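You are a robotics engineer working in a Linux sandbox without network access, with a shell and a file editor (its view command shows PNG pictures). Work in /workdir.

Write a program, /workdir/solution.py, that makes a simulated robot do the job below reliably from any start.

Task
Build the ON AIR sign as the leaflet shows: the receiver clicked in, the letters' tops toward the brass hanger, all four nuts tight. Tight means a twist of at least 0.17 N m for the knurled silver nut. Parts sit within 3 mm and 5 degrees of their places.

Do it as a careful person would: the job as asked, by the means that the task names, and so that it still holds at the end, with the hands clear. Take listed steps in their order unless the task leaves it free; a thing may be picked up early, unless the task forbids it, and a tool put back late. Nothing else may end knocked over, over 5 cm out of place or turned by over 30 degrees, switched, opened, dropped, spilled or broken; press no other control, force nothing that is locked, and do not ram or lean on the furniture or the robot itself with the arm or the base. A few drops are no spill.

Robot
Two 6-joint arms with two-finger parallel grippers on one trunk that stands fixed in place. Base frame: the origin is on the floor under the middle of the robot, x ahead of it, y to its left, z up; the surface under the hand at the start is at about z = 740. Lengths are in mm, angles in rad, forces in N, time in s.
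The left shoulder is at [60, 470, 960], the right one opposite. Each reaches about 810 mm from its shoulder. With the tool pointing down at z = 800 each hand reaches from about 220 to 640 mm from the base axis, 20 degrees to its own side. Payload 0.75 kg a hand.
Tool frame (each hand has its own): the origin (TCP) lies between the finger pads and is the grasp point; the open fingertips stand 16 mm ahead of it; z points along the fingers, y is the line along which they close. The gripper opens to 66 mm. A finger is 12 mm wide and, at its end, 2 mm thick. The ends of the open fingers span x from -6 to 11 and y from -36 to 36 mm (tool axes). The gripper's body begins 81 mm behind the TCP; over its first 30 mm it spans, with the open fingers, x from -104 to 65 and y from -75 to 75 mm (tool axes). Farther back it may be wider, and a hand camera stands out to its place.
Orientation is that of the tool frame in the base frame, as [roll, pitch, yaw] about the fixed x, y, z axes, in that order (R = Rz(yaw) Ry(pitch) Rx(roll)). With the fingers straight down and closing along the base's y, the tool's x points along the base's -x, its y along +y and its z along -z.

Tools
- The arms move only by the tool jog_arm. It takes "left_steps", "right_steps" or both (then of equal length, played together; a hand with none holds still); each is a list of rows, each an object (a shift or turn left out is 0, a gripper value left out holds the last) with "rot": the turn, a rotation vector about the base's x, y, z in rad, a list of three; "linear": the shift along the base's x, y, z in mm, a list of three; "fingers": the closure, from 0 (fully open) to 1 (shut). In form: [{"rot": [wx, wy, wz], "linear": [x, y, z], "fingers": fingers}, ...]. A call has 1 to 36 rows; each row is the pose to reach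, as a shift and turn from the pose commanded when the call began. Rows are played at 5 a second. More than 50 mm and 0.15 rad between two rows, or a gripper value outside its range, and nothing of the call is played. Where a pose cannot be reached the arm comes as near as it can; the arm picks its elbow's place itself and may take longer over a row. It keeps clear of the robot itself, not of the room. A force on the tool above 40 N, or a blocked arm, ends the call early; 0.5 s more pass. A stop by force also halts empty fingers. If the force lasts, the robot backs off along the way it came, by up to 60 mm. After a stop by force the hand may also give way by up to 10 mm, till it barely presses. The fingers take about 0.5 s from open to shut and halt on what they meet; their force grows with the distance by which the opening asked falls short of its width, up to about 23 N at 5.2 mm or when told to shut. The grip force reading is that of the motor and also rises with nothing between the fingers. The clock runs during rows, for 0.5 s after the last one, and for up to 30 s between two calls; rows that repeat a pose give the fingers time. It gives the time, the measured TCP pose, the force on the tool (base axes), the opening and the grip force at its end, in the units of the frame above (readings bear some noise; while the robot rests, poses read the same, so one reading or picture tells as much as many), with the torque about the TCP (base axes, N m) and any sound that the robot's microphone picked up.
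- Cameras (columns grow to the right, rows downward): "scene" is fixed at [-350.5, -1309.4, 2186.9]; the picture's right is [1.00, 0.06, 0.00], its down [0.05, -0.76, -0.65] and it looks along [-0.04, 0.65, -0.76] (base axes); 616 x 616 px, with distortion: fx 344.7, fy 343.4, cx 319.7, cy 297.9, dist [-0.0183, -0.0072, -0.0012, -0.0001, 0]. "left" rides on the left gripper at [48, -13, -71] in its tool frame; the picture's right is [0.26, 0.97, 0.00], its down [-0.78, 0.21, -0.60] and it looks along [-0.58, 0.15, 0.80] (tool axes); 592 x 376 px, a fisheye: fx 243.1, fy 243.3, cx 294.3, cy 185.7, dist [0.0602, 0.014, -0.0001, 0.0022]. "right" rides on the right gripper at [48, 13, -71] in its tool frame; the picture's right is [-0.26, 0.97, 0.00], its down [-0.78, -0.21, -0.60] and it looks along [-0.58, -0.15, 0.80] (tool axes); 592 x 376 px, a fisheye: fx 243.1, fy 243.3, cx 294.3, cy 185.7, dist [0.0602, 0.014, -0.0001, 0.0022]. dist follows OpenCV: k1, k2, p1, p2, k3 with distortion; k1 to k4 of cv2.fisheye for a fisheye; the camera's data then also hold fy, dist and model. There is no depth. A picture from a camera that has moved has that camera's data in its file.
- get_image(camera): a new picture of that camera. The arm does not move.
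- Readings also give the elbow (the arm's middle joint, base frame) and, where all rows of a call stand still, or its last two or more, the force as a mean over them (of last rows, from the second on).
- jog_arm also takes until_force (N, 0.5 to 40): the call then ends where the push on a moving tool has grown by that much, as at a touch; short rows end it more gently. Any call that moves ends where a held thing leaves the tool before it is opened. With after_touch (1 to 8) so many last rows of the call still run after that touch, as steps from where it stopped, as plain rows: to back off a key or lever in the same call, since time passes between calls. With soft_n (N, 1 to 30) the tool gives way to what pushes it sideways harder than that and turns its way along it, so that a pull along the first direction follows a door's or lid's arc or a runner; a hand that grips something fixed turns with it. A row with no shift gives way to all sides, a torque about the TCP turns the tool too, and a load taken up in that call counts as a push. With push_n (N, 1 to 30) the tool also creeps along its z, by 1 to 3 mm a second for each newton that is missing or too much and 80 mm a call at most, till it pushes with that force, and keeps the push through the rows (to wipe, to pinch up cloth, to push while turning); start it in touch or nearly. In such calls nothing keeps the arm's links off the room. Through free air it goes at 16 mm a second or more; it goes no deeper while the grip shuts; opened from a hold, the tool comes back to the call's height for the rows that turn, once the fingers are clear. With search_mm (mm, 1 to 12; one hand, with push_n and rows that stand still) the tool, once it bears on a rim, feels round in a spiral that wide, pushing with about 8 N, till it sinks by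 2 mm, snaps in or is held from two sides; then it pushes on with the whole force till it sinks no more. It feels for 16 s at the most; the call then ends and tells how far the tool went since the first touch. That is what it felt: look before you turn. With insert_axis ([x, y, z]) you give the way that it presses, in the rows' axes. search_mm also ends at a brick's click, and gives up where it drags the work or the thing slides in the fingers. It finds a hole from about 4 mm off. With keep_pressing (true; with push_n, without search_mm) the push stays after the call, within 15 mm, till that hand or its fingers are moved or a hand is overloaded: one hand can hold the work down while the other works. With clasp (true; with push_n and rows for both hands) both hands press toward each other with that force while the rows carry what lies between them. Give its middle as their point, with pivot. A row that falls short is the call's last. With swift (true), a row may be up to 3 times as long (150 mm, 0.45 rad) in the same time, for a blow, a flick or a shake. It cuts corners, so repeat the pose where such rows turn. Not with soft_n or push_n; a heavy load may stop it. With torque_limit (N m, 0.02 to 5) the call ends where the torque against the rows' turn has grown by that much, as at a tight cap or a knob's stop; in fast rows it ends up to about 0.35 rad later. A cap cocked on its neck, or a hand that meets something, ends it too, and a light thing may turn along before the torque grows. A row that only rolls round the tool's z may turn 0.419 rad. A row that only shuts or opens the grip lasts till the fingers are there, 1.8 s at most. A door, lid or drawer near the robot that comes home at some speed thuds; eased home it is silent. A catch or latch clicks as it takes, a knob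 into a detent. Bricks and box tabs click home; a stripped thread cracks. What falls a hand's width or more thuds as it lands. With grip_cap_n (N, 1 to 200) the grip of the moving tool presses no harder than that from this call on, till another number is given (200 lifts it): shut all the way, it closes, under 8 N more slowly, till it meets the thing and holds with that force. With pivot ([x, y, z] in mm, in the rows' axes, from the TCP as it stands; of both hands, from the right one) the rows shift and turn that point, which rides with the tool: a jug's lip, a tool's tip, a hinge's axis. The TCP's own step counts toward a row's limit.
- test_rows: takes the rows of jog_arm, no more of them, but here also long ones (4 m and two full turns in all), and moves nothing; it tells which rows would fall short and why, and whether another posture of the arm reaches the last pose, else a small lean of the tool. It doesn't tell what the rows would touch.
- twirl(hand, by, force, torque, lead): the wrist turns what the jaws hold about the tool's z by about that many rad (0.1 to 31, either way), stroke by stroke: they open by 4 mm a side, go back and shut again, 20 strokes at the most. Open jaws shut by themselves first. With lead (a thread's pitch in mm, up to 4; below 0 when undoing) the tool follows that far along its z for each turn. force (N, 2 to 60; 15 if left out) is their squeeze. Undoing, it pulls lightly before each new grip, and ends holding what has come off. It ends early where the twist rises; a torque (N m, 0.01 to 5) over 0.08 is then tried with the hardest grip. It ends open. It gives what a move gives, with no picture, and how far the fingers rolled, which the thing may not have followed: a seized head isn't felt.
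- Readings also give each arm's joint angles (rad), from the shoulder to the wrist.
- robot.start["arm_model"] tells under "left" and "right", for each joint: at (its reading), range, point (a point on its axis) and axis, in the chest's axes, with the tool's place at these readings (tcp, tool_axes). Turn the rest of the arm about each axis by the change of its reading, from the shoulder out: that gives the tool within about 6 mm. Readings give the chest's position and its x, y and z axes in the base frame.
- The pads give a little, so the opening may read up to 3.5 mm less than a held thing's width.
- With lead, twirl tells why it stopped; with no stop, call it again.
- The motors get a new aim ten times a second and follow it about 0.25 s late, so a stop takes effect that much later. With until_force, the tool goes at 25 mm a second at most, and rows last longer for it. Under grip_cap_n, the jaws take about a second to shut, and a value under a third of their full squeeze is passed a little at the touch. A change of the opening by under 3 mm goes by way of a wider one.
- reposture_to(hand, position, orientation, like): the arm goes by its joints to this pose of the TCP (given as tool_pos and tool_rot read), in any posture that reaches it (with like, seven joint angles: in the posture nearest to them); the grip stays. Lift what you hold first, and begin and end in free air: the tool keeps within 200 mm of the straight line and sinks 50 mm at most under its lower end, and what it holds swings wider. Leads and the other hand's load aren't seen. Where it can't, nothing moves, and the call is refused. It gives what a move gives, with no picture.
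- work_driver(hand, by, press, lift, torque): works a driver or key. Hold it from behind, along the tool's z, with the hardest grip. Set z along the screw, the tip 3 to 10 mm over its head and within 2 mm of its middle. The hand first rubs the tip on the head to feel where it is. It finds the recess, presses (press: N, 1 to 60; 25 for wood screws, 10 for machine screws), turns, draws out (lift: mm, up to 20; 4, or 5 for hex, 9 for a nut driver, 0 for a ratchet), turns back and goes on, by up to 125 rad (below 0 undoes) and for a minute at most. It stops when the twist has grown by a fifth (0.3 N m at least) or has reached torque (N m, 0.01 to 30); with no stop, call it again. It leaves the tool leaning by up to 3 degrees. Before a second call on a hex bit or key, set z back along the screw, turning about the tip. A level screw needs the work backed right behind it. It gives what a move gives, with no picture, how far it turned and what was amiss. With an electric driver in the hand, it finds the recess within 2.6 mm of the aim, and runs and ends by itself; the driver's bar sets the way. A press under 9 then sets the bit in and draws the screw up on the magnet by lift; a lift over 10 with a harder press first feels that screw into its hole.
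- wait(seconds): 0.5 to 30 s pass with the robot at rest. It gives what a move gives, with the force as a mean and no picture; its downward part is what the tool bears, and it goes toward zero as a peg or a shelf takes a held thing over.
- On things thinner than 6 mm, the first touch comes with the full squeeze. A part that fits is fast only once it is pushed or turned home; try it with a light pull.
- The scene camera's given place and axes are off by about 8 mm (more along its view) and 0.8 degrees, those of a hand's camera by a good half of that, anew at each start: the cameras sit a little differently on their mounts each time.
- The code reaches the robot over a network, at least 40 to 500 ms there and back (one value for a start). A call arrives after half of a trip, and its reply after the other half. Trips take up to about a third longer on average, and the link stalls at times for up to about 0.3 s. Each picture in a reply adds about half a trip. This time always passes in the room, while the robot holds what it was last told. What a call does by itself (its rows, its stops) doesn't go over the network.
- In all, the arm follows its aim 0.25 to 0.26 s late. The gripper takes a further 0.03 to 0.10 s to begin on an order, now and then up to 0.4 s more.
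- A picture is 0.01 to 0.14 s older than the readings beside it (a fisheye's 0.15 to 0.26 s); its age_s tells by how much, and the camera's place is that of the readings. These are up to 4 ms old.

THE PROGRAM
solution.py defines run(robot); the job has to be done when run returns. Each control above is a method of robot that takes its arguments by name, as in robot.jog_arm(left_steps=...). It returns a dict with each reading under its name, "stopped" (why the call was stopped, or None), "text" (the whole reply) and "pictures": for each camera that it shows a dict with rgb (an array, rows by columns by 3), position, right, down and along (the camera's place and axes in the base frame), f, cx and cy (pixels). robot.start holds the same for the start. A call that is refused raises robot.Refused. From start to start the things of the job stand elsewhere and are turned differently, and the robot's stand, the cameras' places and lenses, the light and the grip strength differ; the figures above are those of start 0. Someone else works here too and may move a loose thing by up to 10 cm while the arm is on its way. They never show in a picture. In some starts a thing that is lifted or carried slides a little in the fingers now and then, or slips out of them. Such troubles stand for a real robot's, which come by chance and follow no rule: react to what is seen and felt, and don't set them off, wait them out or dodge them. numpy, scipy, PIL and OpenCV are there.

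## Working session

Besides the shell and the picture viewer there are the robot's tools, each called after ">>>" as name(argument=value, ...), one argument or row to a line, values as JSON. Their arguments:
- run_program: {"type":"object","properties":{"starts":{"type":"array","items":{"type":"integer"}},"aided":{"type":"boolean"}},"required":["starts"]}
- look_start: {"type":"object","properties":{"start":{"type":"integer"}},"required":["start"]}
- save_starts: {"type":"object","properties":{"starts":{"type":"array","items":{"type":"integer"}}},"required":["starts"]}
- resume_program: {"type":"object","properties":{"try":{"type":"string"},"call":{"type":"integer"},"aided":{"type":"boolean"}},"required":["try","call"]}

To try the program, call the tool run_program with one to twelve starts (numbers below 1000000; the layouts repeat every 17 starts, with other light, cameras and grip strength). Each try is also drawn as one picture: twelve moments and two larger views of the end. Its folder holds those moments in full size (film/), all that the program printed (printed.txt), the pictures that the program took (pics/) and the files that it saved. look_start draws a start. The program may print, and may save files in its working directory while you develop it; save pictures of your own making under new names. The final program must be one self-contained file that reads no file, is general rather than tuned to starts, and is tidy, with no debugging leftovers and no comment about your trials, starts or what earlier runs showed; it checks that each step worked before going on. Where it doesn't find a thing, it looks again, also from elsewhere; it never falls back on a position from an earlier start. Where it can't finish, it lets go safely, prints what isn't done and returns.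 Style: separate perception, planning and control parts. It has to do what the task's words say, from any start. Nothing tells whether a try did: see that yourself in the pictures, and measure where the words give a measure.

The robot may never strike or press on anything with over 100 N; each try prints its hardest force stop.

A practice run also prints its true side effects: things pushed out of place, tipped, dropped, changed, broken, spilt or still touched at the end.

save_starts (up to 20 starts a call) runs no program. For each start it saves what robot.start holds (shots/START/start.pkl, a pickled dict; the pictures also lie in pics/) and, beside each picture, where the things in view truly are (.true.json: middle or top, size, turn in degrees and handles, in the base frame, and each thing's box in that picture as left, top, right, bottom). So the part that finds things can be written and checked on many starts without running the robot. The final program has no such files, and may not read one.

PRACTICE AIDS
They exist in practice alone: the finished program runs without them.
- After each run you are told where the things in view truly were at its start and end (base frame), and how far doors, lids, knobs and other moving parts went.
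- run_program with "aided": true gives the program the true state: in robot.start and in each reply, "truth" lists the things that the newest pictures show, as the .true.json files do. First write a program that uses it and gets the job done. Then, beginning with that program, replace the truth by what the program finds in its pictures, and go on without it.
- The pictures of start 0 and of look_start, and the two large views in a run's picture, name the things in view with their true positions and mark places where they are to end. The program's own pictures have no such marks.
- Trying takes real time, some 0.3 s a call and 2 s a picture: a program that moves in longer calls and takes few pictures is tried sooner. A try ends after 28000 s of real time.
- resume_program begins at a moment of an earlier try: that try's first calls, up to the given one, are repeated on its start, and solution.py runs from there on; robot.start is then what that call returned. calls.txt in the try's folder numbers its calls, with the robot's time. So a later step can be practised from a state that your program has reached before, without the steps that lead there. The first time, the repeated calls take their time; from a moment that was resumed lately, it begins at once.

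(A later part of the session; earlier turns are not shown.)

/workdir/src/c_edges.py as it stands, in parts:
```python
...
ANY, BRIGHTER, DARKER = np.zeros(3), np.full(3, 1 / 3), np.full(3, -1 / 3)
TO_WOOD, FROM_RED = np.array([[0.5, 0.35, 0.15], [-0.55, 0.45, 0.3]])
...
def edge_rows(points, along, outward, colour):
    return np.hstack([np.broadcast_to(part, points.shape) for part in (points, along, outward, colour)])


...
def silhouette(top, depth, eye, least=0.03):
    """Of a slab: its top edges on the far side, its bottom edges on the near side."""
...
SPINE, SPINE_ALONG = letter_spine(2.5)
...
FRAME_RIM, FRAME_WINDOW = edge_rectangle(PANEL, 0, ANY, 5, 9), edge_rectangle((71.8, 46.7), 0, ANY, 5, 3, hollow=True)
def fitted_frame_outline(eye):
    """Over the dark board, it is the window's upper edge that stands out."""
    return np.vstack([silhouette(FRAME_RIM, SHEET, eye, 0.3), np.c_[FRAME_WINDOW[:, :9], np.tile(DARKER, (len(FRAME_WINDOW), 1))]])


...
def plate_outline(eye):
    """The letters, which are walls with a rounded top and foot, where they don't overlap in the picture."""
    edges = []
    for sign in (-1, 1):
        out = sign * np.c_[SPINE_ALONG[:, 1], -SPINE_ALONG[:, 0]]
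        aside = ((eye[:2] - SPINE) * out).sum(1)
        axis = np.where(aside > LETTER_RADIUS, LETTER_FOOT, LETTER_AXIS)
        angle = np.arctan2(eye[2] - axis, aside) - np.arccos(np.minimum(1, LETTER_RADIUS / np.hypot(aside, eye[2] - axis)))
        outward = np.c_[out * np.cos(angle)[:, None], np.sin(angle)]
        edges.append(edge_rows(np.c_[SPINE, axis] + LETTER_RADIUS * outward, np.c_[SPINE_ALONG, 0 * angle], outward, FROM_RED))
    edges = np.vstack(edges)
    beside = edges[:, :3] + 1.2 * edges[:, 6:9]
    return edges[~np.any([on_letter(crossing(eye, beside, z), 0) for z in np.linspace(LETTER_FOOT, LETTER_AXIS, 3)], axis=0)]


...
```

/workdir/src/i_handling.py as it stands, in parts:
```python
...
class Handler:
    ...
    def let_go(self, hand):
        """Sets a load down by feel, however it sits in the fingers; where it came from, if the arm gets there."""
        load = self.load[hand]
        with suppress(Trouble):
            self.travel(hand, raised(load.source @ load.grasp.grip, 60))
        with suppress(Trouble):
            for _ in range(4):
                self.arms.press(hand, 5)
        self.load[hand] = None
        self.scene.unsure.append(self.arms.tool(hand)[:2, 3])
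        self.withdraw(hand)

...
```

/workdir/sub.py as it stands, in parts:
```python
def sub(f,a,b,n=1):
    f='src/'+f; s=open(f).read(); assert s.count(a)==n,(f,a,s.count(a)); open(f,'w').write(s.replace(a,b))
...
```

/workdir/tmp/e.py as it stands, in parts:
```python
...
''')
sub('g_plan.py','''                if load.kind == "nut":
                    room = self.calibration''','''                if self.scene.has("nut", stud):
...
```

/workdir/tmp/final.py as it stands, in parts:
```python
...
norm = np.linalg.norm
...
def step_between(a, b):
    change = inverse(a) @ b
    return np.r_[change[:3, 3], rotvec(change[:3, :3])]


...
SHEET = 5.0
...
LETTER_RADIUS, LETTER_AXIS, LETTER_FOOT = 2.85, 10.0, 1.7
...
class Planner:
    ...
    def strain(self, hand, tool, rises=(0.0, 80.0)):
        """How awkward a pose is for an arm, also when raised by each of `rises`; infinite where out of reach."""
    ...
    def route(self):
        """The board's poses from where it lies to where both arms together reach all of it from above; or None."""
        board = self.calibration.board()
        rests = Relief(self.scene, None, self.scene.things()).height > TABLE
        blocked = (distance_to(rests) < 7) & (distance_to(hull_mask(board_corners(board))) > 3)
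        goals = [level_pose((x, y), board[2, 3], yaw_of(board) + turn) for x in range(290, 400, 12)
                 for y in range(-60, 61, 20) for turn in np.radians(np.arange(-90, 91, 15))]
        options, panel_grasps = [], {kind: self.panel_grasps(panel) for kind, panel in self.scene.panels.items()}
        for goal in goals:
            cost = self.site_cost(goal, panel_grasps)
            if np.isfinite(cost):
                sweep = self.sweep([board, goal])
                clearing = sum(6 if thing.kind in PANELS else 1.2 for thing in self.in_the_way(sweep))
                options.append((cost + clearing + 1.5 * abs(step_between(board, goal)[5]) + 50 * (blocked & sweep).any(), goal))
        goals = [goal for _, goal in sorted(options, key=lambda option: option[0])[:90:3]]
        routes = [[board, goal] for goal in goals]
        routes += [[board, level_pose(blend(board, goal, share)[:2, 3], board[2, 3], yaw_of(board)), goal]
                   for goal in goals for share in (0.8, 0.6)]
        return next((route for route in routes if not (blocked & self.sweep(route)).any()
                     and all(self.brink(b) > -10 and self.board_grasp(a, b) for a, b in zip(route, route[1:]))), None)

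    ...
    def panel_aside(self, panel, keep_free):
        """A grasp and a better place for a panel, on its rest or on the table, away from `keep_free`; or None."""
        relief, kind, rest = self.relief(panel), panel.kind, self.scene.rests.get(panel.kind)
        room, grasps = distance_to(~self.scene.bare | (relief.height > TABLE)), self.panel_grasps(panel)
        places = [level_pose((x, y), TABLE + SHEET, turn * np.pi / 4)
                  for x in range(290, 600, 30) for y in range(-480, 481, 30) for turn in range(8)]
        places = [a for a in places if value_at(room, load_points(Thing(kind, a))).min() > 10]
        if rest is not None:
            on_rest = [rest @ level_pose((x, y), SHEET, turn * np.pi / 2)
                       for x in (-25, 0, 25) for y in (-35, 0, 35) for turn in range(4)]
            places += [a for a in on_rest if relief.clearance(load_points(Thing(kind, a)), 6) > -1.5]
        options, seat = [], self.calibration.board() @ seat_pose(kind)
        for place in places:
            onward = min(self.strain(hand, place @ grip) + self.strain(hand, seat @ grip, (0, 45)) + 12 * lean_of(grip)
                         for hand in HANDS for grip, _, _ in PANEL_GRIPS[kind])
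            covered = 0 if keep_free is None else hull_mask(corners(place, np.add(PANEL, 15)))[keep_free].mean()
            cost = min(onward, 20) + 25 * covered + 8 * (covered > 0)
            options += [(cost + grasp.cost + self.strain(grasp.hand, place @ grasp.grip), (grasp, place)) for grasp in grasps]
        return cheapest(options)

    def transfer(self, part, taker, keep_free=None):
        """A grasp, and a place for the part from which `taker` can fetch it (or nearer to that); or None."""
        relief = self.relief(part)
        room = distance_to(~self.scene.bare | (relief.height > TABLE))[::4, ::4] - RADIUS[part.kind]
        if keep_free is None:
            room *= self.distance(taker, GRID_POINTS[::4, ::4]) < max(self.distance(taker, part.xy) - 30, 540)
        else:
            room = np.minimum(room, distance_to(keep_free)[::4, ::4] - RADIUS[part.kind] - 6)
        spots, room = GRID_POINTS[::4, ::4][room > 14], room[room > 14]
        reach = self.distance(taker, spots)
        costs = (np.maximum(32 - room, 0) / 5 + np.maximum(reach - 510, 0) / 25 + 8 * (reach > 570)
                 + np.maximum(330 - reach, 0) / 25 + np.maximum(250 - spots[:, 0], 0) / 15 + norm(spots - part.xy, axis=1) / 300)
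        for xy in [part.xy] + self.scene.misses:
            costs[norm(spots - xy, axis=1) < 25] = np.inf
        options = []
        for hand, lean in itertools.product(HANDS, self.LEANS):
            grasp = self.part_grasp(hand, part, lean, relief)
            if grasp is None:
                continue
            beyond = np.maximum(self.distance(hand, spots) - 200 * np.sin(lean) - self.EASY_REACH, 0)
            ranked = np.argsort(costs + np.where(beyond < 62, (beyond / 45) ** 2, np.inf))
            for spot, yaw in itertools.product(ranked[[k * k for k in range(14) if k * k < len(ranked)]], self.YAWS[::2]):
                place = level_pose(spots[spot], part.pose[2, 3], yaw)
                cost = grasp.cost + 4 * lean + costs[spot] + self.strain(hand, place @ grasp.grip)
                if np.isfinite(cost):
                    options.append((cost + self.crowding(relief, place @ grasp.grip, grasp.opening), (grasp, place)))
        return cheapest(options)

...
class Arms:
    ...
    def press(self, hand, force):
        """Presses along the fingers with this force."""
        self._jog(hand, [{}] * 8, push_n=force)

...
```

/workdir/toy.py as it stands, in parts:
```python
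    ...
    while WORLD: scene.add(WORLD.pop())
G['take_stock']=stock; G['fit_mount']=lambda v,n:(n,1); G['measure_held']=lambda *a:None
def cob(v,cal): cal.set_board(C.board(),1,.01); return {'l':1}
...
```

```bash
cd /workdir && python - <<'P'
from sub import *
sub('i_handling.py','''            for _ in range(4):
                self.arms.press(hand, 5)''','''            for _ in range(6):
                self.arms.press(hand, 5)''')
sub('c_edges.py','''    return np.vstack([silhouette(FRAME_RIM, SHEET, eye, 0.3), np.c_[FRAME_WINDOW[:, :9], np.tile(DARKER, (len(FRAME_WINDOW), 1))]])
''','''    window = np.c_[FRAME_WINDOW[:, :9], np.tile(DARKER, (len(FRAME_WINDOW), 1))]
    return np.vstack([silhouette(FRAME_RIM, SHEET, eye, 0.3), window])
''')
sub('c_edges.py','''        edges.append(edge_rows(np.c_[SPINE, axis] + LETTER_RADIUS * outward, np.c_[SPINE_ALONG, 0 * angle], outward, FROM_RED))
''','''        points = np.c_[SPINE, axis] + LETTER_RADIUS * outward
        edges.append(edge_rows(points, np.c_[SPINE_ALONG, 0 * angle], outward, FROM_RED))
''')
sub('g_plan.py','''                options.append((cost + clearing + 1.5 * abs(step_between(board, goal)[5]) + 50 * (blocked & sweep).any(), goal))
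''','''                turning = 1.5 * abs(step_between(board, goal)[5])
                options.append((cost + clearing + turning + 50 * (blocked & sweep).any(), goal))
''')
sub('g_plan.py','''            options += [(cost + grasp.cost + self.strain(grasp.hand, place @ grasp.grip), (grasp, place)) for grasp in grasps]
''','''            options += [(cost + grasp.cost + self.strain(grasp.hand, place @ grasp.grip), (grasp, place))
                        for grasp in grasps]
''')
sub('g_plan.py','''                 + np.maximum(330 - reach, 0) / 25 + np.maximum(250 - spots[:, 0], 0) / 15 + norm(spots - part.xy, axis=1) / 300)
''','''                 + np.maximum(330 - reach, 0) / 25 + np.maximum(250 - spots[:, 0], 0) / 15
                 + norm(spots - part.xy, axis=1) / 300)
''')
P
sed -i "s/lambda v,n:(n,1)/lambda v,n:n/" toy.py; python final.py; timeout 500 python toy.py "[0,8]" 0.05 2>&1 | tail -3 | cut -c1-200; ./build.sh; tail -3 solution.py
```

```text
unused arg receiver_outline eye
2492 lines; longest 125 0
0 undone 15 {'something lay where the short black spacer w': 4, 'the left arm force': 4, 'the left arm left the tool': 1, 'something lay where the long silver spacer w': 2, 'the right arm force': 7, '
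8 undone 15 {'the right arm force': 6, 'something lay where the short black spacer w': 5, 'the left arm left the tool': 1, 'the left arm force': 3, 'something lay where the long silver spacer w': 3, '
```

```bash
cd /workdir && timeout 560 python toy.py "[0,8]" 0.003 2>&1 | tail -3 | cut -c1-420; sed -n 40,100p toy.py | cut -c1-220
```

```text
0 undone 0 {'the left arm force': 3, 'the right arm force': 1}  t 1346 cpu 14
8 undone 0 {'the left arm force': 3, "the short black spacer didn't stay where it ": 1, 'the right arm force': 1}  t 1656 cpu 17
        return s.reply(stopped,'snap' if k.get('push_n',0)>10 and random.random()<.3 else None)
def stock(scene,views,cal):
    if scene.bare is None: vars(scene).update({k:v for k,v in vars(S).items() if k in ('parts','panels','rests','bare','edge')})
    if 'plate' not in scene.panels or norm(scene.panels['plate'].xy-P0)>30: WORLD.extend(HIDDEN); HIDDEN.clear()
    while WORLD: scene.add(WORLD.pop())
G['take_stock']=stock; G['fit_mount']=lambda v,n:n; G['measure_held']=lambda *a:None
def cob(v,cal): cal.set_board(C.board(),1,.01); return {'l':1}
G['calibrate_on_board']=cob
G['track_board']=lambda v,cal,sc,ld=None: None if random.random()<R.p*3 else cal.board()
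G['find_board_again']=lambda *a:True
Arms.look=lambda s,h:View(h,s.q[h],s.gap(h),None,None); Arms.prepare=lambda s,v:v
Handler.refit=lambda s,h,t,sp: random.random()>R.p*3
_t=Handler.take
def take(s,t,g):
    try: _t(s,t,g)
    except Trouble:
        if s.load[g.hand] is None and t not in s.scene.things() and not any(w.kind==t.kind and norm(w.xy-t.xy)<1 for w in WORLD): WORLD.append(t)
        raise
Handler.take=take
_p=Handler.put_down
def put(s,h,pl):
    k=s.load[h].kind
    try: _p(s,h,pl)
    except Trouble as e:
        if 'stay' in str(e): WORLD.append(Thing(k,pl))
        raise
Handler.put_down=put
G['add_newcomers']=lambda *a:random.random()<.2
G['shows_table']=lambda v,c,p:np.full(len(p),random.random()>R.p*30)
Calibration.camera=lambda s,v:s.tool(v.hand,v.q)@pose([48,0,-71])
_c=Handler.close_on
def close_on(s,g,k): R.width=g.width-1; _c(s,g,k)
Handler.close_on=close_on
_r=Builder.return_to
def ret(s,k,st): R.width=24 if k=='nut' else 0; _r(s,k,st)
Builder.return_to=ret
_dp=Builder.depths
def dp(s,h,seat):
    r=_dp(s,h,seat); return (np.array([1.]),.5) if s.load[h].kind=='nut' else r
Builder.depths=dp
import collections; SB=collections.Counter()
def tr(*a):
    if a[0]=='SETBACK': SB[str(a[1])[:44]]+=1
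    elif a[0] in SHOW: print(*a)
G['trace']=tr
for s in eval(sys.argv[1]):
    random.seed(s); C,S,P=scene_of(s); WORLD=[]; P0=S.panels['plate'].xy
    HIDDEN=[Thing(k,level_pose(c,TABLE+HEIGHT[k],y)) for k,c,y in truth(s) if k in ROUND and lies_over(S.panels['plate'].pose,c[:2],-2)]
    for k in ROUND:
        if sum(t.kind==k for t in S.parts+HIDDEN)<4: WORLD.append(Thing(k,level_pose((560,-20),TABLE+HEIGHT[k])))
    R=Robot(float(sys.argv[2])); B=Builder(R); t0=time.time()
    G['print']=lambda *a:None
    B.build(); B.stand_clear(); print(s,'undone',len(B.undone()),dict(SB),SB.clear() or '','t %.0f'%R.t,'cpu %.0f'%(time.time()-t0),flush=True)
```

>>> run_program(
  starts=[510,511,513,515,516,517,519,520,521,522,523,524],
)

```text
start 510: the program ran to its end; ended at 1617 s after 886 calls; force stops 0; side effects: none; picture: runs/024_start510/film.png
truly, at the start (base frame, mm): studded back board middle [473.0, -115.0, 774.0], turned -91.0 degrees; gold frame middle [495.0, 190.0, 757.0], turned -90.0 degrees; lettered clear plate middle [492.0, -441.0, 759.0], turned 72.0 degrees; long silver spacer middle [314.0, 126.0, 752.0], turned -136.0 degrees; short black spacer middle [292.0, 72.0, 747.0], turned -123.0 degrees; long silver spacer middle [347.0, -156.0, 752.0], turned 145.0 degrees; short black spacer middle [349.0, -264.0, 747.0], turned -14.0 degrees; long silver spacer middle [240.0, 162.0, 752.0], turned -100.0 degrees; short black spacer middle [444.0, 48.0, 747.0], turned -152.0 degrees; long silver spacer middle [354.0, -330.0, 752.0], turned -100.0 degrees; short black spacer middle [272.0, -436.0, 747.0], turned -129.0 degrees; white receiver middle [325.0, -97.0, 748.0], turned -106.0 degrees; knurled silver nut middle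 [318.0, 170.0, 747.0], turned -9.0 degrees; knurled silver nut middle [279.0, -328.0, 747.0], turned 93.0 degrees; knurled silver nut middle [606.0, 32.0, 747.0], turned 114.0 degrees; knurled silver nut middle [250.0, -200.0, 747.0], turned 160.0 degrees
truly, at the end (base frame, mm): studded back board middle [325.0, 0.0, 774.0], turned -93.0 degrees; gold frame middle [312.0, 1.0, 781.0], turned -93.0 degrees; lettered clear plate middle [313.0, 0.0, 806.0], turned -93.0 degrees; short black spacer middle [258.0, 88.0, 791.0], turned 96.0 degrees; long silver spacer middle [249.0, -80.0, 766.0], turned -80.0 degrees; short black spacer middle [367.0, -86.0, 791.0], turned -64.0 degrees; short black spacer middle [377.0, 81.0, 791.0], turned -120.0 degrees; long silver spacer middle [367.0, -86.0, 766.0], turned -134.0 degrees; short black spacer middle [249.0, -80.0, 791.0], turned 33.0 degrees; white receiver middle [295.0, 2.0, 763.0], turned -93.0 degrees; knurled silver nut middle [258.0, 88.0, 809.0], turned -107.0 degrees; knurled silver nut middle [250.0, -80.0, 809.0], turned -170.0 degrees; knurled silver nut middle [376.0, 82.0, 809.0], turned -17.0 degrees; knurled silver nut middle [367.0, -86.0, 809.0], turned 169.0 degrees; shipping label middle [458.0, 555.0, 815.0], turned -90.0 degrees; label feeder middle [496.0, 555.0, 777.0], turned -90.0 degrees
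truly, parts that move: teal mailer right inner wall turns from 90 (shut) to 0 (open) degrees: 0 at the start, 0 to 0 on the way, 0 at the end; teal mailer right wall top turns from 90 (shut) to 0 (open) degrees: 0 at the start, 0 to 0 on the way, 0 at the end; teal mailer right outer wall turns from 90 (shut) to 0 (open) degrees: -0 at the start, -0 to -0 on the way, -0 at the end; teal mailer right front ear turns from 90 (shut) to 0 (open) degrees: -0 at the start, -0 to -0 on the way, -0 at the end
Setback: the short black spacer was no longer in its place
The sign is built.

start 511: the program ran to its end; ended at 1552 s after 867 calls; force stops 0; side effects: none; picture: runs/024_start511/film.png
truly, at the start (base frame, mm): studded back board middle [509.0, -26.0, 774.0], turned 130.0 degrees; gold frame middle [545.0, 240.0, 757.0], turned -90.0 degrees; lettered clear plate middle [467.0, -407.0, 759.0], turned -83.0 degrees; long silver spacer middle [351.0, 180.0, 752.0], turned 28.0 degrees; short black spacer middle [424.0, 248.0, 747.0], turned 111.0 degrees; long silver spacer middle [302.0, 28.0, 752.0], turned -117.0 degrees; short black spacer middle [377.0, -421.0, 747.0], turned 41.0 degrees; long silver spacer middle [389.0, -190.0, 752.0], turned 173.0 degrees; short black spacer middle [343.0, 56.0, 747.0], turned -171.0 degrees; long silver spacer middle [306.0, 97.0, 752.0], turned 141.0 degrees; short black spacer middle [321.0, -291.0, 747.0], turned 132.0 degrees; white receiver middle [333.0, -50.0, 748.0], turned -103.0 degrees; knurled silver nut middle [363.0, 238.0, 747.0], turned 11.0 degrees; knurled silver nut middle [408.0, -370.0, 747.0], turned -166.0 degrees; knurled silver nut middle [298.0, 189.0, 747.0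], turned 53.0 degrees; knurled silver nut middle [343.0, -227.0, 747.0], turned 6.0 degrees
truly, at the end (base frame, mm): studded back board middle [355.0, -24.0, 774.0], turned 100.0 degrees; gold frame middle [368.0, -23.0, 781.0], turned -80.0 degrees; lettered clear plate middle [368.0, -22.0, 806.0], turned 100.0 degrees; short black spacer middle [410.0, 71.0, 791.0], turned 153.0 degrees; long silver spacer middle [325.0, -115.0, 766.0], turned 28.0 degrees; short black spacer middle [441.0, -94.0, 791.0], turned 50.0 degrees; short black spacer middle [294.0, 50.0, 791.0], turned 81.0 degrees; short black spacer middle [325.0, -115.0, 791.0], turned -66.0 degrees; white receiver middle [385.0, -19.0, 763.0], turned -79.0 degrees; knurled silver nut middle [410.0, 71.0, 809.0], turned 82.0 degrees; knurled silver nut middle [294.0, 50.0, 809.0], turned -26.0 degrees; knurled silver nut middle [324.0, -115.0, 809.0], turned 92.0 degrees; shipping label middle [508.0, 605.0, 815.0], turned -90.0 degrees; label feeder middle [546.0, 605.0, 777.0], turned -90.0 degrees
truly, parts that move: teal mailer right inner wall turns from 90 (shut) to 0 (open) degrees: 0 at the start, 0 to 0 on the way, 0 at the end; teal mailer right wall top turns from 90 (shut) to 0 (open) degrees: 0 at the start, 0 to 0 on the way, 0 at the end
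Setback: the long silver spacer was no longer in its place
The sign is built.

start 513: the program ran to its end; ended at 1805 s after 908 calls; force stops 0; side effects: none; picture: runs/024_start513/film.png
truly, at the start (base frame, mm): studded back board middle [457.0, 32.0, 774.0], turned 85.0 degrees; gold frame middle [495.0, 290.0, 757.0], turned -90.0 degrees; lettered clear plate middle [460.0, -316.0, 762.0], turned 33.0 degrees; long silver spacer middle [590.0, 113.0, 752.0], turned 57.0 degrees; short black spacer middle [437.0, 433.0, 747.0], turned -90.0 degrees; long silver spacer middle [600.0, -54.0, 752.0], turned 79.0 degrees; short black spacer middle [292.0, -209.0, 747.0], turned 111.0 degrees; long silver spacer middle [296.0, 287.0, 752.0], turned -16.0 degrees; short black spacer middle [325.0, 32.0, 747.0], turned 73.0 degrees; long silver spacer middle [499.0, -114.0, 752.0], turned 116.0 degrees; short black spacer middle [236.0, -122.0, 747.0], turned 19.0 degrees; white receiver middle [347.0, 211.0, 748.0], turned -40.0 degrees; knurled silver nut middle [271.0, 239.0, 747.0], turned 46.0 degrees; knurled silver nut middle [583.0, 25.0, 747.0], turned 175.0 degrees; knurled silver nut middle [302.0, 152.0, 747.0], turned 54.0 degrees; knurled silver nut middle [301.0, -295.0, 747.0], turned 124.0 degrees
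truly, at the end (base frame, mm): studded back board middle [317.0, -4.0, 774.0], turned 83.0 degrees; gold frame middle [329.0, -6.0, 781.0], turned -97.0 degrees; lettered clear plate middle [330.0, -5.0, 806.0], turned 83.0 degrees; long silver spacer middle [378.0, -95.0, 766.0], turned -25.0 degrees; short black spacer middle [281.0, 84.0, 791.0], turned 100.0 degrees; short black spacer middle [260.0, -82.0, 791.0], turned -119.0 degrees; long silver spacer middle [261.0, -82.0, 766.0], turned -81.0 degrees; short black spacer middle [377.0, -97.0, 791.0], turned 164.0 degrees; white receiver middle [347.0, -8.0, 763.0], turned 84.0 degrees; knurled silver nut middle [398.0, 71.0, 809.0], turned 30.0 degrees; knurled silver nut middle [377.0, -96.0, 809.0], turned -137.0 degrees; knurled silver nut middle [280.0, 85.0, 809.0], turned -21.0 degrees; knurled silver nut middle [260.0, -82.0, 809.0], turned -175.0 degrees; shipping label middle [458.0, 655.0, 815.0], turned -90.0 degrees; label feeder middle [496.0, 655.0, 777.0], turned -90.0 degrees
truly, parts that move: teal mailer right inner wall turns from 90 (shut) to 0 (open) degrees: 0 at the start, 0 to 0 on the way, 0 at the end
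Setback: the receiver was no longer in its place
Setback: the right arm fell short of a pose
The sign is built.

start 515: the program ran to its end; ended at 1687 s after 972 calls; force stops 0; side effects: none; picture: runs/024_start515/film.png
truly, at the start (base frame, mm): studded back board middle [475.0, 46.0, 774.0], turned -98.0 degrees; gold frame middle [545.0, 340.0, 757.0], turned -90.0 degrees; lettered clear plate middle [525.0, -291.0, 759.0], turned -170.0 degrees; long silver spacer middle [603.0, 203.0, 752.0], turned -5.0 degrees; short black spacer middle [439.0, 223.0, 747.0], turned 152.0 degrees; long silver spacer middle [373.0, -359.0, 752.0], turned -99.0 degrees; short black spacer middle [398.0, -239.0, 747.0], turned -121.0 degrees; long silver spacer middle [333.0, 25.0, 752.0], turned -166.0 degrees; short black spacer middle [414.0, 281.0, 747.0], turned 75.0 degrees; long silver spacer middle [313.0, -216.0, 752.0], turned 166.0 degrees; short black spacer middle [294.0, 75.0, 747.0], turned 1.0 degrees; white receiver middle [315.0, -86.0, 748.0], turned 119.0 degrees; knurled silver nut middle [396.0, 374.0, 747.0], turned 139.0 degrees; knurled silver nut middle [371.0, -139.0, 747.0], turned -172.0 degrees; knurled silver nut middle [305.0, 376.0, 747.0], turned -123.0 degrees; knurled silver nut middle [378.0, -312.0, 747.0], turned -85.0 degrees
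truly, at the end (base frame, mm): studded back board middle [387.0, 1.0, 774.0], turned -99.0 degrees; gold frame middle [375.0, 2.0, 781.0], turned -99.0 degrees; lettered clear plate middle [375.0, 2.0, 806.0], turned -99.0 degrees; short black spacer middle [446.0, 77.0, 791.0], turned 155.0 degrees; short black spacer middle [329.0, 95.0, 791.0], turned -80.0 degrees; long silver spacer middle [304.0, -71.0, 766.0], turned -67.0 degrees; short black spacer middle [304.0, -71.0, 791.0], turned 99.0 degrees; white receiver middle [357.0, 5.0, 763.0], turned -98.0 degrees; knurled silver nut middle [329.0, 94.0, 809.0], turned 23.0 degrees; knurled silver nut middle [445.0, 77.0, 809.0], turned -82.0 degrees; knurled silver nut middle [304.0, -72.0, 809.0], turned 3.0 degrees; shipping label middle [508.0, 705.0, 815.0], turned -90.0 degrees; label feeder middle [546.0, 705.0, 777.0], turned -90.0 degrees
Setback: the receiver was no longer in its place
The sign is built.

start 516: the program ran to its end; ended at 1837 s after 832 calls; force stops 0; side effects: none; picture: runs/024_start516/film.png
truly, at the start (base frame, mm): studded back board middle [418.0, -42.0, 774.0], turned -83.0 degrees; gold frame middle [495.0, 240.0, 757.0], turned -90.0 degrees; lettered clear plate middle [432.0, -396.0, 759.0], turned 87.0 degrees; long silver spacer middle [555.0, -24.0, 752.0], turned 22.0 degrees; short black spacer middle [254.0, 118.0, 747.0], turned 169.0 degrees; long silver spacer middle [543.0, -169.0, 752.0], turned 105.0 degrees; short black spacer middle [487.0, -193.0, 747.0], turned 16.0 degrees; long silver spacer middle [292.0, -40.0, 752.0], turned -114.0 degrees; short black spacer middle [334.0, 217.0, 747.0], turned 94.0 degrees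; long silver spacer middle [294.0, -451.0, 752.0], turned 52.0 degrees; short black spacer middle [341.0, -201.0, 747.0], turned -171.0 degrees; white receiver middle [274.0, 24.0, 748.0], turned -11.0 degrees; knurled silver nut middle [320.0, 372.0, 747.0], turned 48.0 degrees; knurled silver nut middle [250.0, -102.0, 747.0], turned 139.0 degrees; knurled silver nut middle [299.0, 275.0, 747.0], turned 126.0 degrees; knurled silver nut middle [248.0, -337.0, 747.0], turned -118.0 degrees
truly, at the end (base frame, mm): studded back board middle [359.0, 9.0, 774.0], turned -83.0 degrees; gold frame middle [348.0, 7.0, 781.0], turned -83.0 degrees; lettered clear plate middle [348.0, 7.0, 806.0], turned -83.0 degrees; short black spacer middle [396.0, 98.0, 791.0], turned -143.0 degrees; long silver spacer middle [416.0, -68.0, 766.0], turned 76.0 degrees; short black spacer middle [416.0, -68.0, 791.0], turned 7.0 degrees; short black spacer middle [279.0, 83.0, 791.0], turned -32.0 degrees; long silver spacer middle [299.0, -82.0, 766.0], turned -139.0 degrees; short black spacer middle [299.0, -82.0, 791.0], turned -30.0 degrees; white receiver middle [329.0, 5.0, 763.0], turned -83.0 degrees; knurled silver nut middle [396.0, 98.0, 809.0], turned 3.0 degrees; knurled silver nut middle [416.0, -69.0, 809.0], turned 176.0 degrees; knurled silver nut middle [278.0, 84.0, 809.0], turned 43.0 degrees; knurled silver nut middle [298.0, -83.0, 809.0], turned -36.0 degrees; shipping label middle [458.0, 605.0, 815.0], turned -90.0 degrees; label feeder middle [496.0, 605.0, 777.0], turned -90.0 degrees
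truly, parts that move: teal mailer right inner wall turns from 90 (shut) to 0 (open) degrees: 0 at the start, 0 to 0 on the way, 0 at the end; teal mailer right wall top turns from 90 (shut) to 0 (open) degrees: 0 at the start, 0 to 0 on the way, 0 at the end; teal mailer right outer wall turns from 90 (shut) to 0 (open) degrees: -0 at the start, -0 to -0 on the way, -0 at the end
The sign is built.

start 517: the program ran to its end; ended at 2371 s after 1093 calls; force stops 0; side effects: none; picture: runs/024_start517/film.png
truly, at the start (base frame, mm): studded back board middle [477.0, 198.0, 774.0], turned 179.0 degrees; gold frame middle [545.0, 440.0, 757.0], turned -90.0 degrees; lettered clear plate middle [542.0, -149.0, 762.0], turned 113.0 degrees; long silver spacer middle [298.0, 271.0, 752.0], turned 107.0 degrees; short black spacer middle [425.0, 355.0, 747.0], turned -119.0 degrees; long silver spacer middle [333.0, -45.0, 752.0], turned 173.0 degrees; short black spacer middle [341.0, -121.0, 747.0], turned -167.0 degrees; long silver spacer middle [431.0, 414.0, 752.0], turned -31.0 degrees; short black spacer middle [629.0, 300.0, 747.0], turned 161.0 degrees; long silver spacer middle [299.0, -104.0, 752.0], turned 173.0 degrees; short black spacer middle [464.0, -199.0, 747.0], turned 41.0 degrees; white receiver middle [314.0, 466.0, 748.0], turned 116.0 degrees; knurled silver nut middle [642.0, 167.0, 747.0], turned 115.0 degrees; knurled silver nut middle [401.0, 47.0, 747.0], turned 29.0 degrees; knurled silver nut middle [343.0, 101.0, 747.0], turned 73.0 degrees; knurled silver nut middle [405.0, -122.0, 747.0], turned -180.0 degrees
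truly, at the end (base frame, mm): studded back board middle [342.0, 41.0, 774.0], turned 87.0 degrees; gold frame middle [354.0, 39.0, 781.0], turned -92.0 degrees; lettered clear plate middle [354.0, 41.0, 806.0], turned 88.0 degrees; short black spacer middle [298.0, 127.0, 791.0], turned 73.0 degrees; long silver spacer middle [291.0, -41.0, 766.0], turned -84.0 degrees; short black spacer middle [291.0, -40.0, 791.0], turned -63.0 degrees; short black spacer middle [416.0, 122.0, 791.0], turned 109.0 degrees; long silver spacer middle [410.0, -46.0, 766.0], turned 115.0 degrees; short black spacer middle [409.0, -45.0, 791.0], turned 11.0 degrees; white receiver middle [372.0, 39.0, 763.0], turned 87.0 degrees; knurled silver nut middle [417.0, 121.0, 809.0], turned 57.0 degrees; knurled silver nut middle [409.0, -46.0, 809.0], turned -40.0 degrees; knurled silver nut middle [299.0, 127.0, 809.0], turned 4.0 degrees
Setback: the long silver spacer would not go into its place
Setback: the right arm stopped in row 4 (right hand): the held thing left the tool
The sign is built.

start 519: the program ran to its end; ended at 2064 s after 984 calls; force stops 0; side effects: none; picture: runs/024_start519/film.png
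truly, at the start (base frame, mm): studded back board middle [467.0, 19.0, 774.0], turned -178.0 degrees; gold frame middle [545.0, 240.0, 757.0], turned -90.0 degrees; lettered clear plate middle [513.0, -366.0, 762.0], turned -138.0 degrees; long silver spacer middle [335.0, 174.0, 752.0], turned 68.0 degrees; short black spacer middle [625.0, -25.0, 747.0], turned 16.0 degrees; long silver spacer middle [522.0, -138.0, 752.0], turned 116.0 degrees; short black spacer middle [323.0, -157.0, 747.0], turned -12.0 degrees; long silver spacer middle [627.0, 56.0, 752.0], turned 33.0 degrees; short black spacer middle [331.0, -45.0, 747.0], turned -83.0 degrees; long silver spacer middle [364.0, -186.0, 752.0], turned 173.0 degrees; short black spacer middle [462.0, -414.0, 747.0], turned 26.0 degrees; white receiver middle [420.0, 171.0, 748.0], turned -96.0 degrees; knurled silver nut middle [312.0, 46.0, 747.0], turned 95.0 degrees; knurled silver nut middle [576.0, -133.0, 747.0], turned -61.0 degrees; knurled silver nut middle [393.0, 288.0, 747.0], turned 18.0 degrees; knurled silver nut middle [412.0, -183.0, 747.0], turned -37.0 degrees
truly, at the end (base frame, mm): studded back board middle [360.0, -20.0, 774.0], turned -89.0 degrees; gold frame middle [348.0, -21.0, 781.0], turned -89.0 degrees; lettered clear plate middle [349.0, -20.0, 806.0], turned -89.0 degrees; short black spacer middle [409.0, -103.0, 791.0], turned 122.0 degrees; short black spacer middle [291.0, -105.0, 791.0], turned 79.0 degrees; short black spacer middle [287.0, 62.0, 791.0], turned 179.0 degrees; long silver spacer middle [290.0, -105.0, 766.0], turned -51.0 degrees; short black spacer middle [406.0, 64.0, 791.0], turned -169.0 degrees; white receiver middle [330.0, -21.0, 763.0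], turned -89.0 degrees; knurled silver nut middle [405.0, 65.0, 809.0], turned 159.0 degrees; knurled silver nut middle [409.0, -103.0, 809.0], turned -97.0 degrees; knurled silver nut middle [287.0, 62.0, 809.0], turned -94.0 degrees; knurled silver nut middle [291.0, -106.0, 809.0], turned 20.0 degrees; shipping label middle [508.0, 605.0, 815.0], turned -90.0 degrees; label feeder middle [546.0, 605.0, 777.0], turned -90.0 degrees; teal mailer right inner wall middle [415.0, 756.0, 741.0], turned to 0.0 degrees (shut 90.0, open 0.0)
truly, parts that move: teal mailer right inner wall turns from 90 (shut) to 0 (open) degrees: 0 at the start, 0 to 0 on the way, 0 at the end
Setback: the short black spacer was no longer in its place
The sign is built.

start 520: the program ran to its end; ended at 1822 s after 1002 calls; force stops 0; side effects: none; picture: runs/024_start520/film.png
truly, at the start (base frame, mm): studded back board middle [433.0, 74.0, 774.0], turned -84.0 degrees; gold frame middle [495.0, 340.0, 757.0], turned -90.0 degrees; lettered clear plate middle [412.0, -294.0, 760.0], turned -179.0 degrees; long silver spacer middle [261.0, 402.0, 752.0], turned -18.0 degrees; short black spacer middle [568.0, 123.0, 747.0], turned -167.0 degrees; long silver spacer middle [291.0, -127.0, 752.0], turned 4.0 degrees; short black spacer middle [516.0, -73.0, 747.0], turned 56.0 degrees; long silver spacer middle [236.0, 248.0, 752.0], turned 109.0 degrees; short black spacer middle [388.0, 279.0, 747.0], turned -43.0 degrees; long silver spacer middle [561.0, 9.0, 752.0], turned 155.0 degrees; short black spacer middle [361.0, -280.0, 747.0], turned -69.0 degrees; white receiver middle [281.0, -41.0, 748.0], turned -26.0 degrees; knurled silver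 nut middle [331.0, 214.0, 747.0], turned 91.0 degrees; knurled silver nut middle [595.0, -54.0, 747.0], turned -137.0 degrees; knurled silver nut middle [295.0, 157.0, 747.0], turned 147.0 degrees; knurled silver nut middle [355.0, -181.0, 747.0], turned 176.0 degrees
truly, at the end (base frame, mm): studded back board middle [336.0, 7.0, 774.0], turned -86.0 degrees; gold frame middle [325.0, 5.0, 781.0], turned -86.0 degrees; lettered clear plate middle [325.0, 6.0, 806.0], turned -86.0 degrees; short black spacer middle [390.0, -73.0, 791.0], turned -104.0 degrees; long silver spacer middle [271.0, -82.0, 766.0], turned 103.0 degrees; short black spacer middle [272.0, -81.0, 791.0], turned -175.0 degrees; short black spacer middle [260.0, 85.0, 791.0], turned 141.0 degrees; long silver spacer middle [390.0, -73.0, 766.0], turned -128.0 degrees; short black spacer middle [377.0, 94.0, 791.0], turned 129.0 degrees; white receiver middle [306.0, 5.0, 763.0], turned 94.0 degrees; knurled silver nut middle [259.0, 86.0, 809.0], turned 0.0 degrees; knurled silver nut middle [389.0, -73.0, 809.0], turned -36.0 degrees; knurled silver nut middle [377.0, 94.0, 809.0], turned -125.0 degrees; knurled silver nut middle [272.0, -82.0, 809.0], turned -126.0 degrees; label feeder middle [496.0, 705.0, 777.0], turned -90.0 degrees
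Setback: the lettered plate was no longer in its place
Setback: no short black spacer was found
The sign is built.

start 521: the program ran to its end; ended at 1619 s after 909 calls; force stops 0; side effects: none; picture: runs/024_start521/film.png
truly, at the start (base frame, mm): studded back board middle [451.0, -49.0, 774.0], turned -90.0 degrees; gold frame middle [495.0, 190.0, 757.0], turned -90.0 degrees; lettered clear plate middle [485.0, -386.0, 762.0], turned 135.0 degrees; long silver spacer middle [290.0, -168.0, 752.0], turned -79.0 degrees; long silver spacer middle [246.0, -38.0, 752.0], turned 140.0 degrees; short black spacer middle [320.0, -349.0, 747.0], turned 66.0 degrees; long silver spacer middle [357.0, 233.0, 752.0], turned 49.0 degrees; short black spacer middle [291.0, 275.0, 747.0], turned 108.0 degrees; long silver spacer middle [571.0, -175.0, 752.0], turned -42.0 degrees; short black spacer middle [297.0, 41.0, 747.0], turned 78.0 degrees; white receiver middle [300.0, -128.0, 748.0], turned -4.0 degrees; knurled silver nut middle [339.0, 123.0, 747.0], turned -137.0 degrees; knurled silver nut middle [301.0, -276.0, 747.0], turned 61.0 degrees; knurled silver nut middle [303.0, -38.0, 747.0], turned 40.0 degrees; knurled silver nut middle [478.0, -188.0, 747.0], turned 78.0 degrees; studio sign leaflet middle [735.0, -109.0, 873.0], turned -93.0 degrees
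truly, at the end (base frame, mm): studded back board middle [324.0, -23.0, 774.0], turned -90.0 degrees; gold frame middle [313.0, -22.0, 781.0], turned -90.0 degrees; lettered clear plate middle [313.0, -22.0, 806.0], turned -90.0 degrees; long silver spacer middle [253.0, -106.0, 766.0], turned 73.0 degrees; short black spacer middle [371.0, -106.0, 791.0], turned -137.0 degrees; short black spacer middle [253.0, -105.0, 791.0], turned -129.0 degrees; long silver spacer middle [372.0, -107.0, 766.0], turned -70.0 degrees; short black spacer middle [254.0, 62.0, 791.0], turned -57.0 degrees; white receiver middle [294.0, -22.0, 763.0], turned -90.0 degrees; knurled silver nut middle [372.0, 61.0, 809.0], turned -33.0 degrees; knurled silver nut middle [371.0, -107.0, 809.0], turned 45.0 degrees; knurled silver nut middle [254.0, 62.0, 809.0], turned -36.0 degrees; knurled silver nut middle [253.0, -106.0, 809.0], turned 153.0 degrees; shipping label middle [458.0, 555.0, 815.0], turned -90.0 degrees; label feeder middle [496.0, 555.0, 777.0], turned -90.0 degrees; teal mailer right inner wall middle [365.0, 706.0, 741.0], turned to 0.0 degrees (shut 90.0, open 0.0)
truly, parts that move: teal mailer right inner wall turns from 90 (shut) to 0 (open) degrees: 0 at the start, 0 to 0 on the way, 0 at the end; teal mailer right wall top turns from 90 (shut) to 0 (open) degrees: 0 at the start, 0 to 0 on the way, 0 at the end; teal mailer right outer wall turns from 90 (shut) to 0 (open) degrees: -0 at the start, -0 to -0 on the way, -0 at the end; teal mailer right back ear turns from 90 (shut) to 0 (open) degrees: 0 at the start, 0 to 0 on the way, 0 at the end; teal mailer right front ear turns from 90 (shut) to 0 (open) degrees: -0 at the start, -0 to -0 on the way, -0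 at the end
The sign is built.

start 522: the program ran to its end; ended at 1512 s after 871 calls; force stops 0; side effects: none; picture: runs/024_start522/film.png
truly, at the start (base frame, mm): studded back board middle [495.0, 25.0, 774.0], turned -179.0 degrees; gold frame middle [545.0, 290.0, 757.0], turned -90.0 degrees; lettered clear plate middle [527.0, -372.0, 757.0], turned -165.0 degrees; long silver spacer middle [446.0, -150.0, 752.0], turned 55.0 degrees; short black spacer middle [294.0, 216.0, 747.0], turned -4.0 degrees; long silver spacer middle [548.0, -123.0, 752.0], turned 121.0 degrees; short black spacer middle [330.0, -55.0, 747.0], turned 15.0 degrees; long silver spacer middle [641.0, 110.0, 752.0], turned 23.0 degrees; long silver spacer middle [363.0, 59.0, 752.0], turned -104.0 degrees; short black spacer middle [363.0, -215.0, 747.0], turned 97.0 degrees; white receiver middle [344.0, 2.0, 748.0], turned -101.0 degrees; knurled silver nut middle [386.0, 180.0, 747.0], turned 108.0 degrees; knurled silver nut middle [610.0, -256.0, 747.0], turned 169.0 degrees; knurled silver nut middle [379.0, 332.0, 747.0], turned 6.0 degrees; knurled silver nut middle [328.0, -133.0, 747.0], turned -122.0 degrees
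truly, at the end (base frame, mm): studded back board middle [379.0, 16.0, 774.0], turned -88.0 degrees; gold frame middle [368.0, 17.0, 781.0], turned -88.0 degrees; lettered clear plate middle [368.0, 16.0, 806.0], turned -88.0 degrees; long silver spacer middle [311.0, -70.0, 766.0], turned -179.0 degrees; short black spacer middle [424.0, 101.0, 791.0], turned 41.0 degrees; long silver spacer middle [430.0, -66.0, 766.0], turned 117.0 degrees; short black spacer middle [311.0, -70.0, 791.0], turned 121.0 degrees; short black spacer middle [306.0, 98.0, 791.0], turned 77.0 degrees; white receiver middle [349.0, 16.0, 763.0], turned -88.0 degrees; knurled silver nut middle [423.0, 102.0, 809.0], turned 59.0 degrees; knurled silver nut middle [429.0, -66.0, 809.0], turned -155.0 degrees; knurled silver nut middle [305.0, 98.0, 809.0], turned -106.0 degrees; knurled silver nut middle [311.0, -70.0, 809.0], turned -101.0 degrees; label feeder middle [546.0, 655.0, 777.0], turned -90.0 degrees
truly, parts that move: teal mailer right inner wall turns from 90 (shut) to 0 (open) degrees: 0 at the start, 0 to 0 on the way, 0 at the end
The sign is built.

start 523: the program ran to its end; ended at 1769 s after 914 calls; force stops 0; side effects: none; picture: runs/024_start523/film.png
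truly, at the start (base frame, mm): studded back board middle [428.0, -35.0, 774.0], turned -89.0 degrees; gold frame middle [495.0, 240.0, 757.0], turned -90.0 degrees; lettered clear plate middle [540.0, -390.0, 759.0], turned 172.0 degrees; long silver spacer middle [546.0, 35.0, 752.0], turned -107.0 degrees; short black spacer middle [266.0, -101.0, 747.0], turned -162.0 degrees; long silver spacer middle [285.0, -223.0, 752.0], turned -104.0 degrees; short black spacer middle [457.0, -169.0, 747.0], turned 14.0 degrees; long silver spacer middle [237.0, 224.0, 752.0], turned -74.0 degrees; short black spacer middle [260.0, 335.0, 747.0], turned -79.0 degrees; long silver spacer middle [359.0, -236.0, 752.0], turned 51.0 degrees; short black spacer middle [548.0, -88.0, 747.0], turned -148.0 degrees; white receiver middle [328.0, 156.0, 748.0], turned 33.0 degrees; knurled silver nut middle [358.0, 256.0, 747.0], turned 15.0 degrees; knurled silver nut middle [298.0, -282.0, 747.0], turned 137.0 degrees; knurled silver nut middle [352.0, 321.0, 747.0], turned 105.0 degrees; knurled silver nut middle [303.0, -4.0, 747.0], turned -89.0 degrees
truly, at the end (base frame, mm): studded back board middle [326.0, -1.0, 774.0], turned -92.0 degrees; gold frame middle [313.0, -1.0, 781.0], turned -92.0 degrees; lettered clear plate middle [314.0, 0.0, 806.0], turned -92.0 degrees; short black spacer middle [259.0, 85.0, 791.0], turned -13.0 degrees; long silver spacer middle [252.0, -82.0, 766.0], turned 31.0 degrees; short black spacer middle [251.0, -83.0, 791.0], turned -180.0 degrees; short black spacer middle [376.0, 82.0, 791.0], turned -73.0 degrees; long silver spacer middle [370.0, -86.0, 766.0], turned 19.0 degrees; short black spacer middle [370.0, -86.0, 791.0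], turned 173.0 degrees; white receiver middle [296.0, 0.0, 763.0], turned -92.0 degrees; knurled silver nut middle [376.0, 81.0, 809.0], turned -11.0 degrees; knurled silver nut middle [370.0, -87.0, 809.0], turned 99.0 degrees; knurled silver nut middle [258.0, 85.0, 809.0], turned -10.0 degrees; knurled silver nut middle [252.0, -83.0, 809.0], turned -122.0 degrees; shipping label middle [458.0, 605.0, 815.0], turned -90.0 degrees; label feeder middle [496.0, 605.0, 777.0], turned -90.0 degrees
truly, parts that move: teal mailer right inner wall turns from 90 (shut) to 0 (open) degrees: 0 at the start, 0 to 0 on the way, 0 at the end; teal mailer right wall top turns from 90 (shut) to 0 (open) degrees: 0 at the start, 0 to 0 on the way, 0 at the end
Setback: the knurled nut was no longer in its place
The sign is built.

start 524: the program ran to its end; ended at 1778 s after 832 calls; force stops 0; side effects: none; picture: runs/024_start524/film.png
truly, at the start (base frame, mm): studded back board middle [419.0, 22.0, 774.0], turned -89.0 degrees; gold frame middle [495.0, 290.0, 757.0], turned -90.0 degrees; lettered clear plate middle [421.0, -315.0, 762.0], turned 97.0 degrees; long silver spacer middle [424.0, -126.0, 752.0], turned -120.0 degrees; short black spacer middle [520.0, 161.0, 747.0], turned 125.0 degrees; long silver spacer middle [607.0, -349.0, 752.0], turned -58.0 degrees; short black spacer middle [247.0, -269.0, 747.0], turned -50.0 degrees; long silver spacer middle [262.0, 273.0, 752.0], turned 7.0 degrees; short black spacer middle [248.0, 133.0, 747.0], turned -179.0 degrees; short black spacer middle [243.0, -206.0, 747.0], turned 168.0 degrees; white receiver middle [288.0, -45.0, 748.0], turned -115.0 degrees; knurled silver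 nut middle [585.0, 55.0, 747.0], turned -96.0 degrees; knurled silver nut middle [322.0, -243.0, 747.0], turned -65.0 degrees; knurled silver nut middle [333.0, 240.0, 747.0], turned 69.0 degrees; knurled silver nut middle [300.0, -164.0, 747.0], turned 70.0 degrees; red neon reel middle [775.0, -350.0, 758.0], turned 171.0 degrees
truly, at the end (base frame, mm): studded back board middle [338.0, 4.0, 774.0], turned -91.0 degrees; gold frame middle [326.0, 5.0, 781.0], turned -91.0 degrees; lettered clear plate middle [327.0, 5.0, 806.0], turned -91.0 degrees; long silver spacer middle [265.0, -78.0, 766.0], turned -32.0 degrees; short black spacer middle [269.0, 89.0, 791.0], turned -11.0 degrees; long silver spacer middle [383.0, -80.0, 766.0], turned -89.0 degrees; short black spacer middle [265.0, -78.0, 791.0], turned 99.0 degrees; short black spacer middle [386.0, 87.0, 791.0], turned 42.0 degrees; short black spacer middle [384.0, -80.0, 791.0], turned 150.0 degrees; white receiver middle [308.0, 5.0, 763.0], turned -92.0 degrees; knurled silver nut middle [387.0, 87.0, 809.0], turned -167.0 degrees; knurled silver nut middle [269.0, 90.0, 809.0], turned -30.0 degrees; knurled silver nut middle [383.0, -81.0, 809.0], turned 48.0 degrees; shipping label middle [458.0, 655.0, 815.0], turned -90.0 degrees; label feeder middle [496.0, 655.0, 777.0], turned -90.0 degrees
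truly, parts that move: teal mailer right inner wall turns from 90 (shut) to 0 (open) degrees: 0 at the start, 0 to 0 on the way, 0 at the end
The sign is built.
```

```bash
cd /workdir; python t58.py 024 2>&1 | tail -30 | cut -c1-200; grep -B9 -A4 "SETBACK the right arm fell" runs/024_start513/trace.txt | cut -c1-220; echo; grep -B6 -A3 "SETBACK the right arm stopped" runs/024_start517/trace.txt | cut -c1-220
```

```text
Traceback (most recent call last):
  File "/workdir/t58.py", line 10, in <module>
    st,log=pickle.load(open(f'runs/{run}/log.pkl','rb')); S=pickle.load(open(f'runs/{run}/snaps.pkl','rb'))
                       ~~~~^^^^^^^^^^^^^^^^^^^^^^^^^^^^
FileNotFoundError: [Errno 2] No such file or directory: 'runs/024/log.pkl'
472 depths [23.78] aside [0.35 0.02] F [0.7, -1.6, 2.0]
475 moved left [396.64  72.51 850.  ] by 46.18 miss [ 1.57 -2.26  1.71] [ 0.61 -0.45  0.08]
477 board left 125 0.98 [-0.48 -0.24  0.15] [ 0.37 -0.01 -0.21]
477 STEP short [2] t 875.20
477 TAKE short right [ 237.06 -118.84] lean 0.00 cost 5.81
478 moved left [280. 400. 930.] by 376.83 miss [ 0.09 -3.46  1.78] [ 0.38 -0.32  0.44]
480 moved right [ 235.29 -120.61  829.85] by 1258.69 miss [ 0.2  -0.16 -0.92] [-0.3   0.33  0.38]
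481 part short 60 1.00 [-0.73  0.74  0.02]
481 newcomers
482 SETBACK the right arm fell short of a pose t 891.60
485 moved right [ 234.02 -121.65  850.  ] by 52.62 miss [-0.69 -0.3  -1.39] [-0.08 -0.34 -0.33]
486 moved right [314.71 -25.2  915.  ] by 920.90 miss [-1.91 -1.13 -1.25] [ 0.22 -0.16 -0.08]
487 board right 226 0.98 [-1.07 -0.1   0.01] [0.06 0.23 0.05]
488 moved right [ 212.5  -125.63  915.  ] by 238.77 miss [-0.98  0.86 -1.92] [-0.15 -0.05  0.23]

983 stroke 2 0.11 37.44 [409.82 -36.21 827.16] 23.40 0.16
985 jog right {'torque_limit': 0.2} [406.02 -37.46 828.67] [-6.4, -7.7, -0.3] 35.30 
986 jog right {'torque_limit': 0.17} [406.17 -32.22 829.3 ] [4.7, 5.6, 3.7] 23.10 stopped in row 14 (right hand): the torque grew by the amount asked; the commanded pose is now the measured one
986 stroke 2 0.11 38.54 [406.17 -32.22 829.3 ] 23.10 -0.25
987 push 2 0.27 22.40 33.00
988 jog right {} [407.83 -25.8  829.37] [3.1, 4.6, 1.1] 0.00 stopped in row 4 (right hand): the held thing left the tool; the commanded pose is now the measured one
988 SETBACK the right arm stopped in row 4 (right hand): the held thing left the tool t 2129.40
991 moved right [408.25 -24.   850.  ] by 20.25 miss [1.34 1.67 1.47] [ 0.08 -0.3   0.02]
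992 moved right [ 280. -400.  930.] by 436.73 miss [-1.64  1.06  2.32] [ 0.07 -0.27 -0.28]
993 moved left [332.05  65.17 915.  ] by 361.99 miss [-2.92  1.1   0.39] [ 0.03  0.26 -0.11]
```

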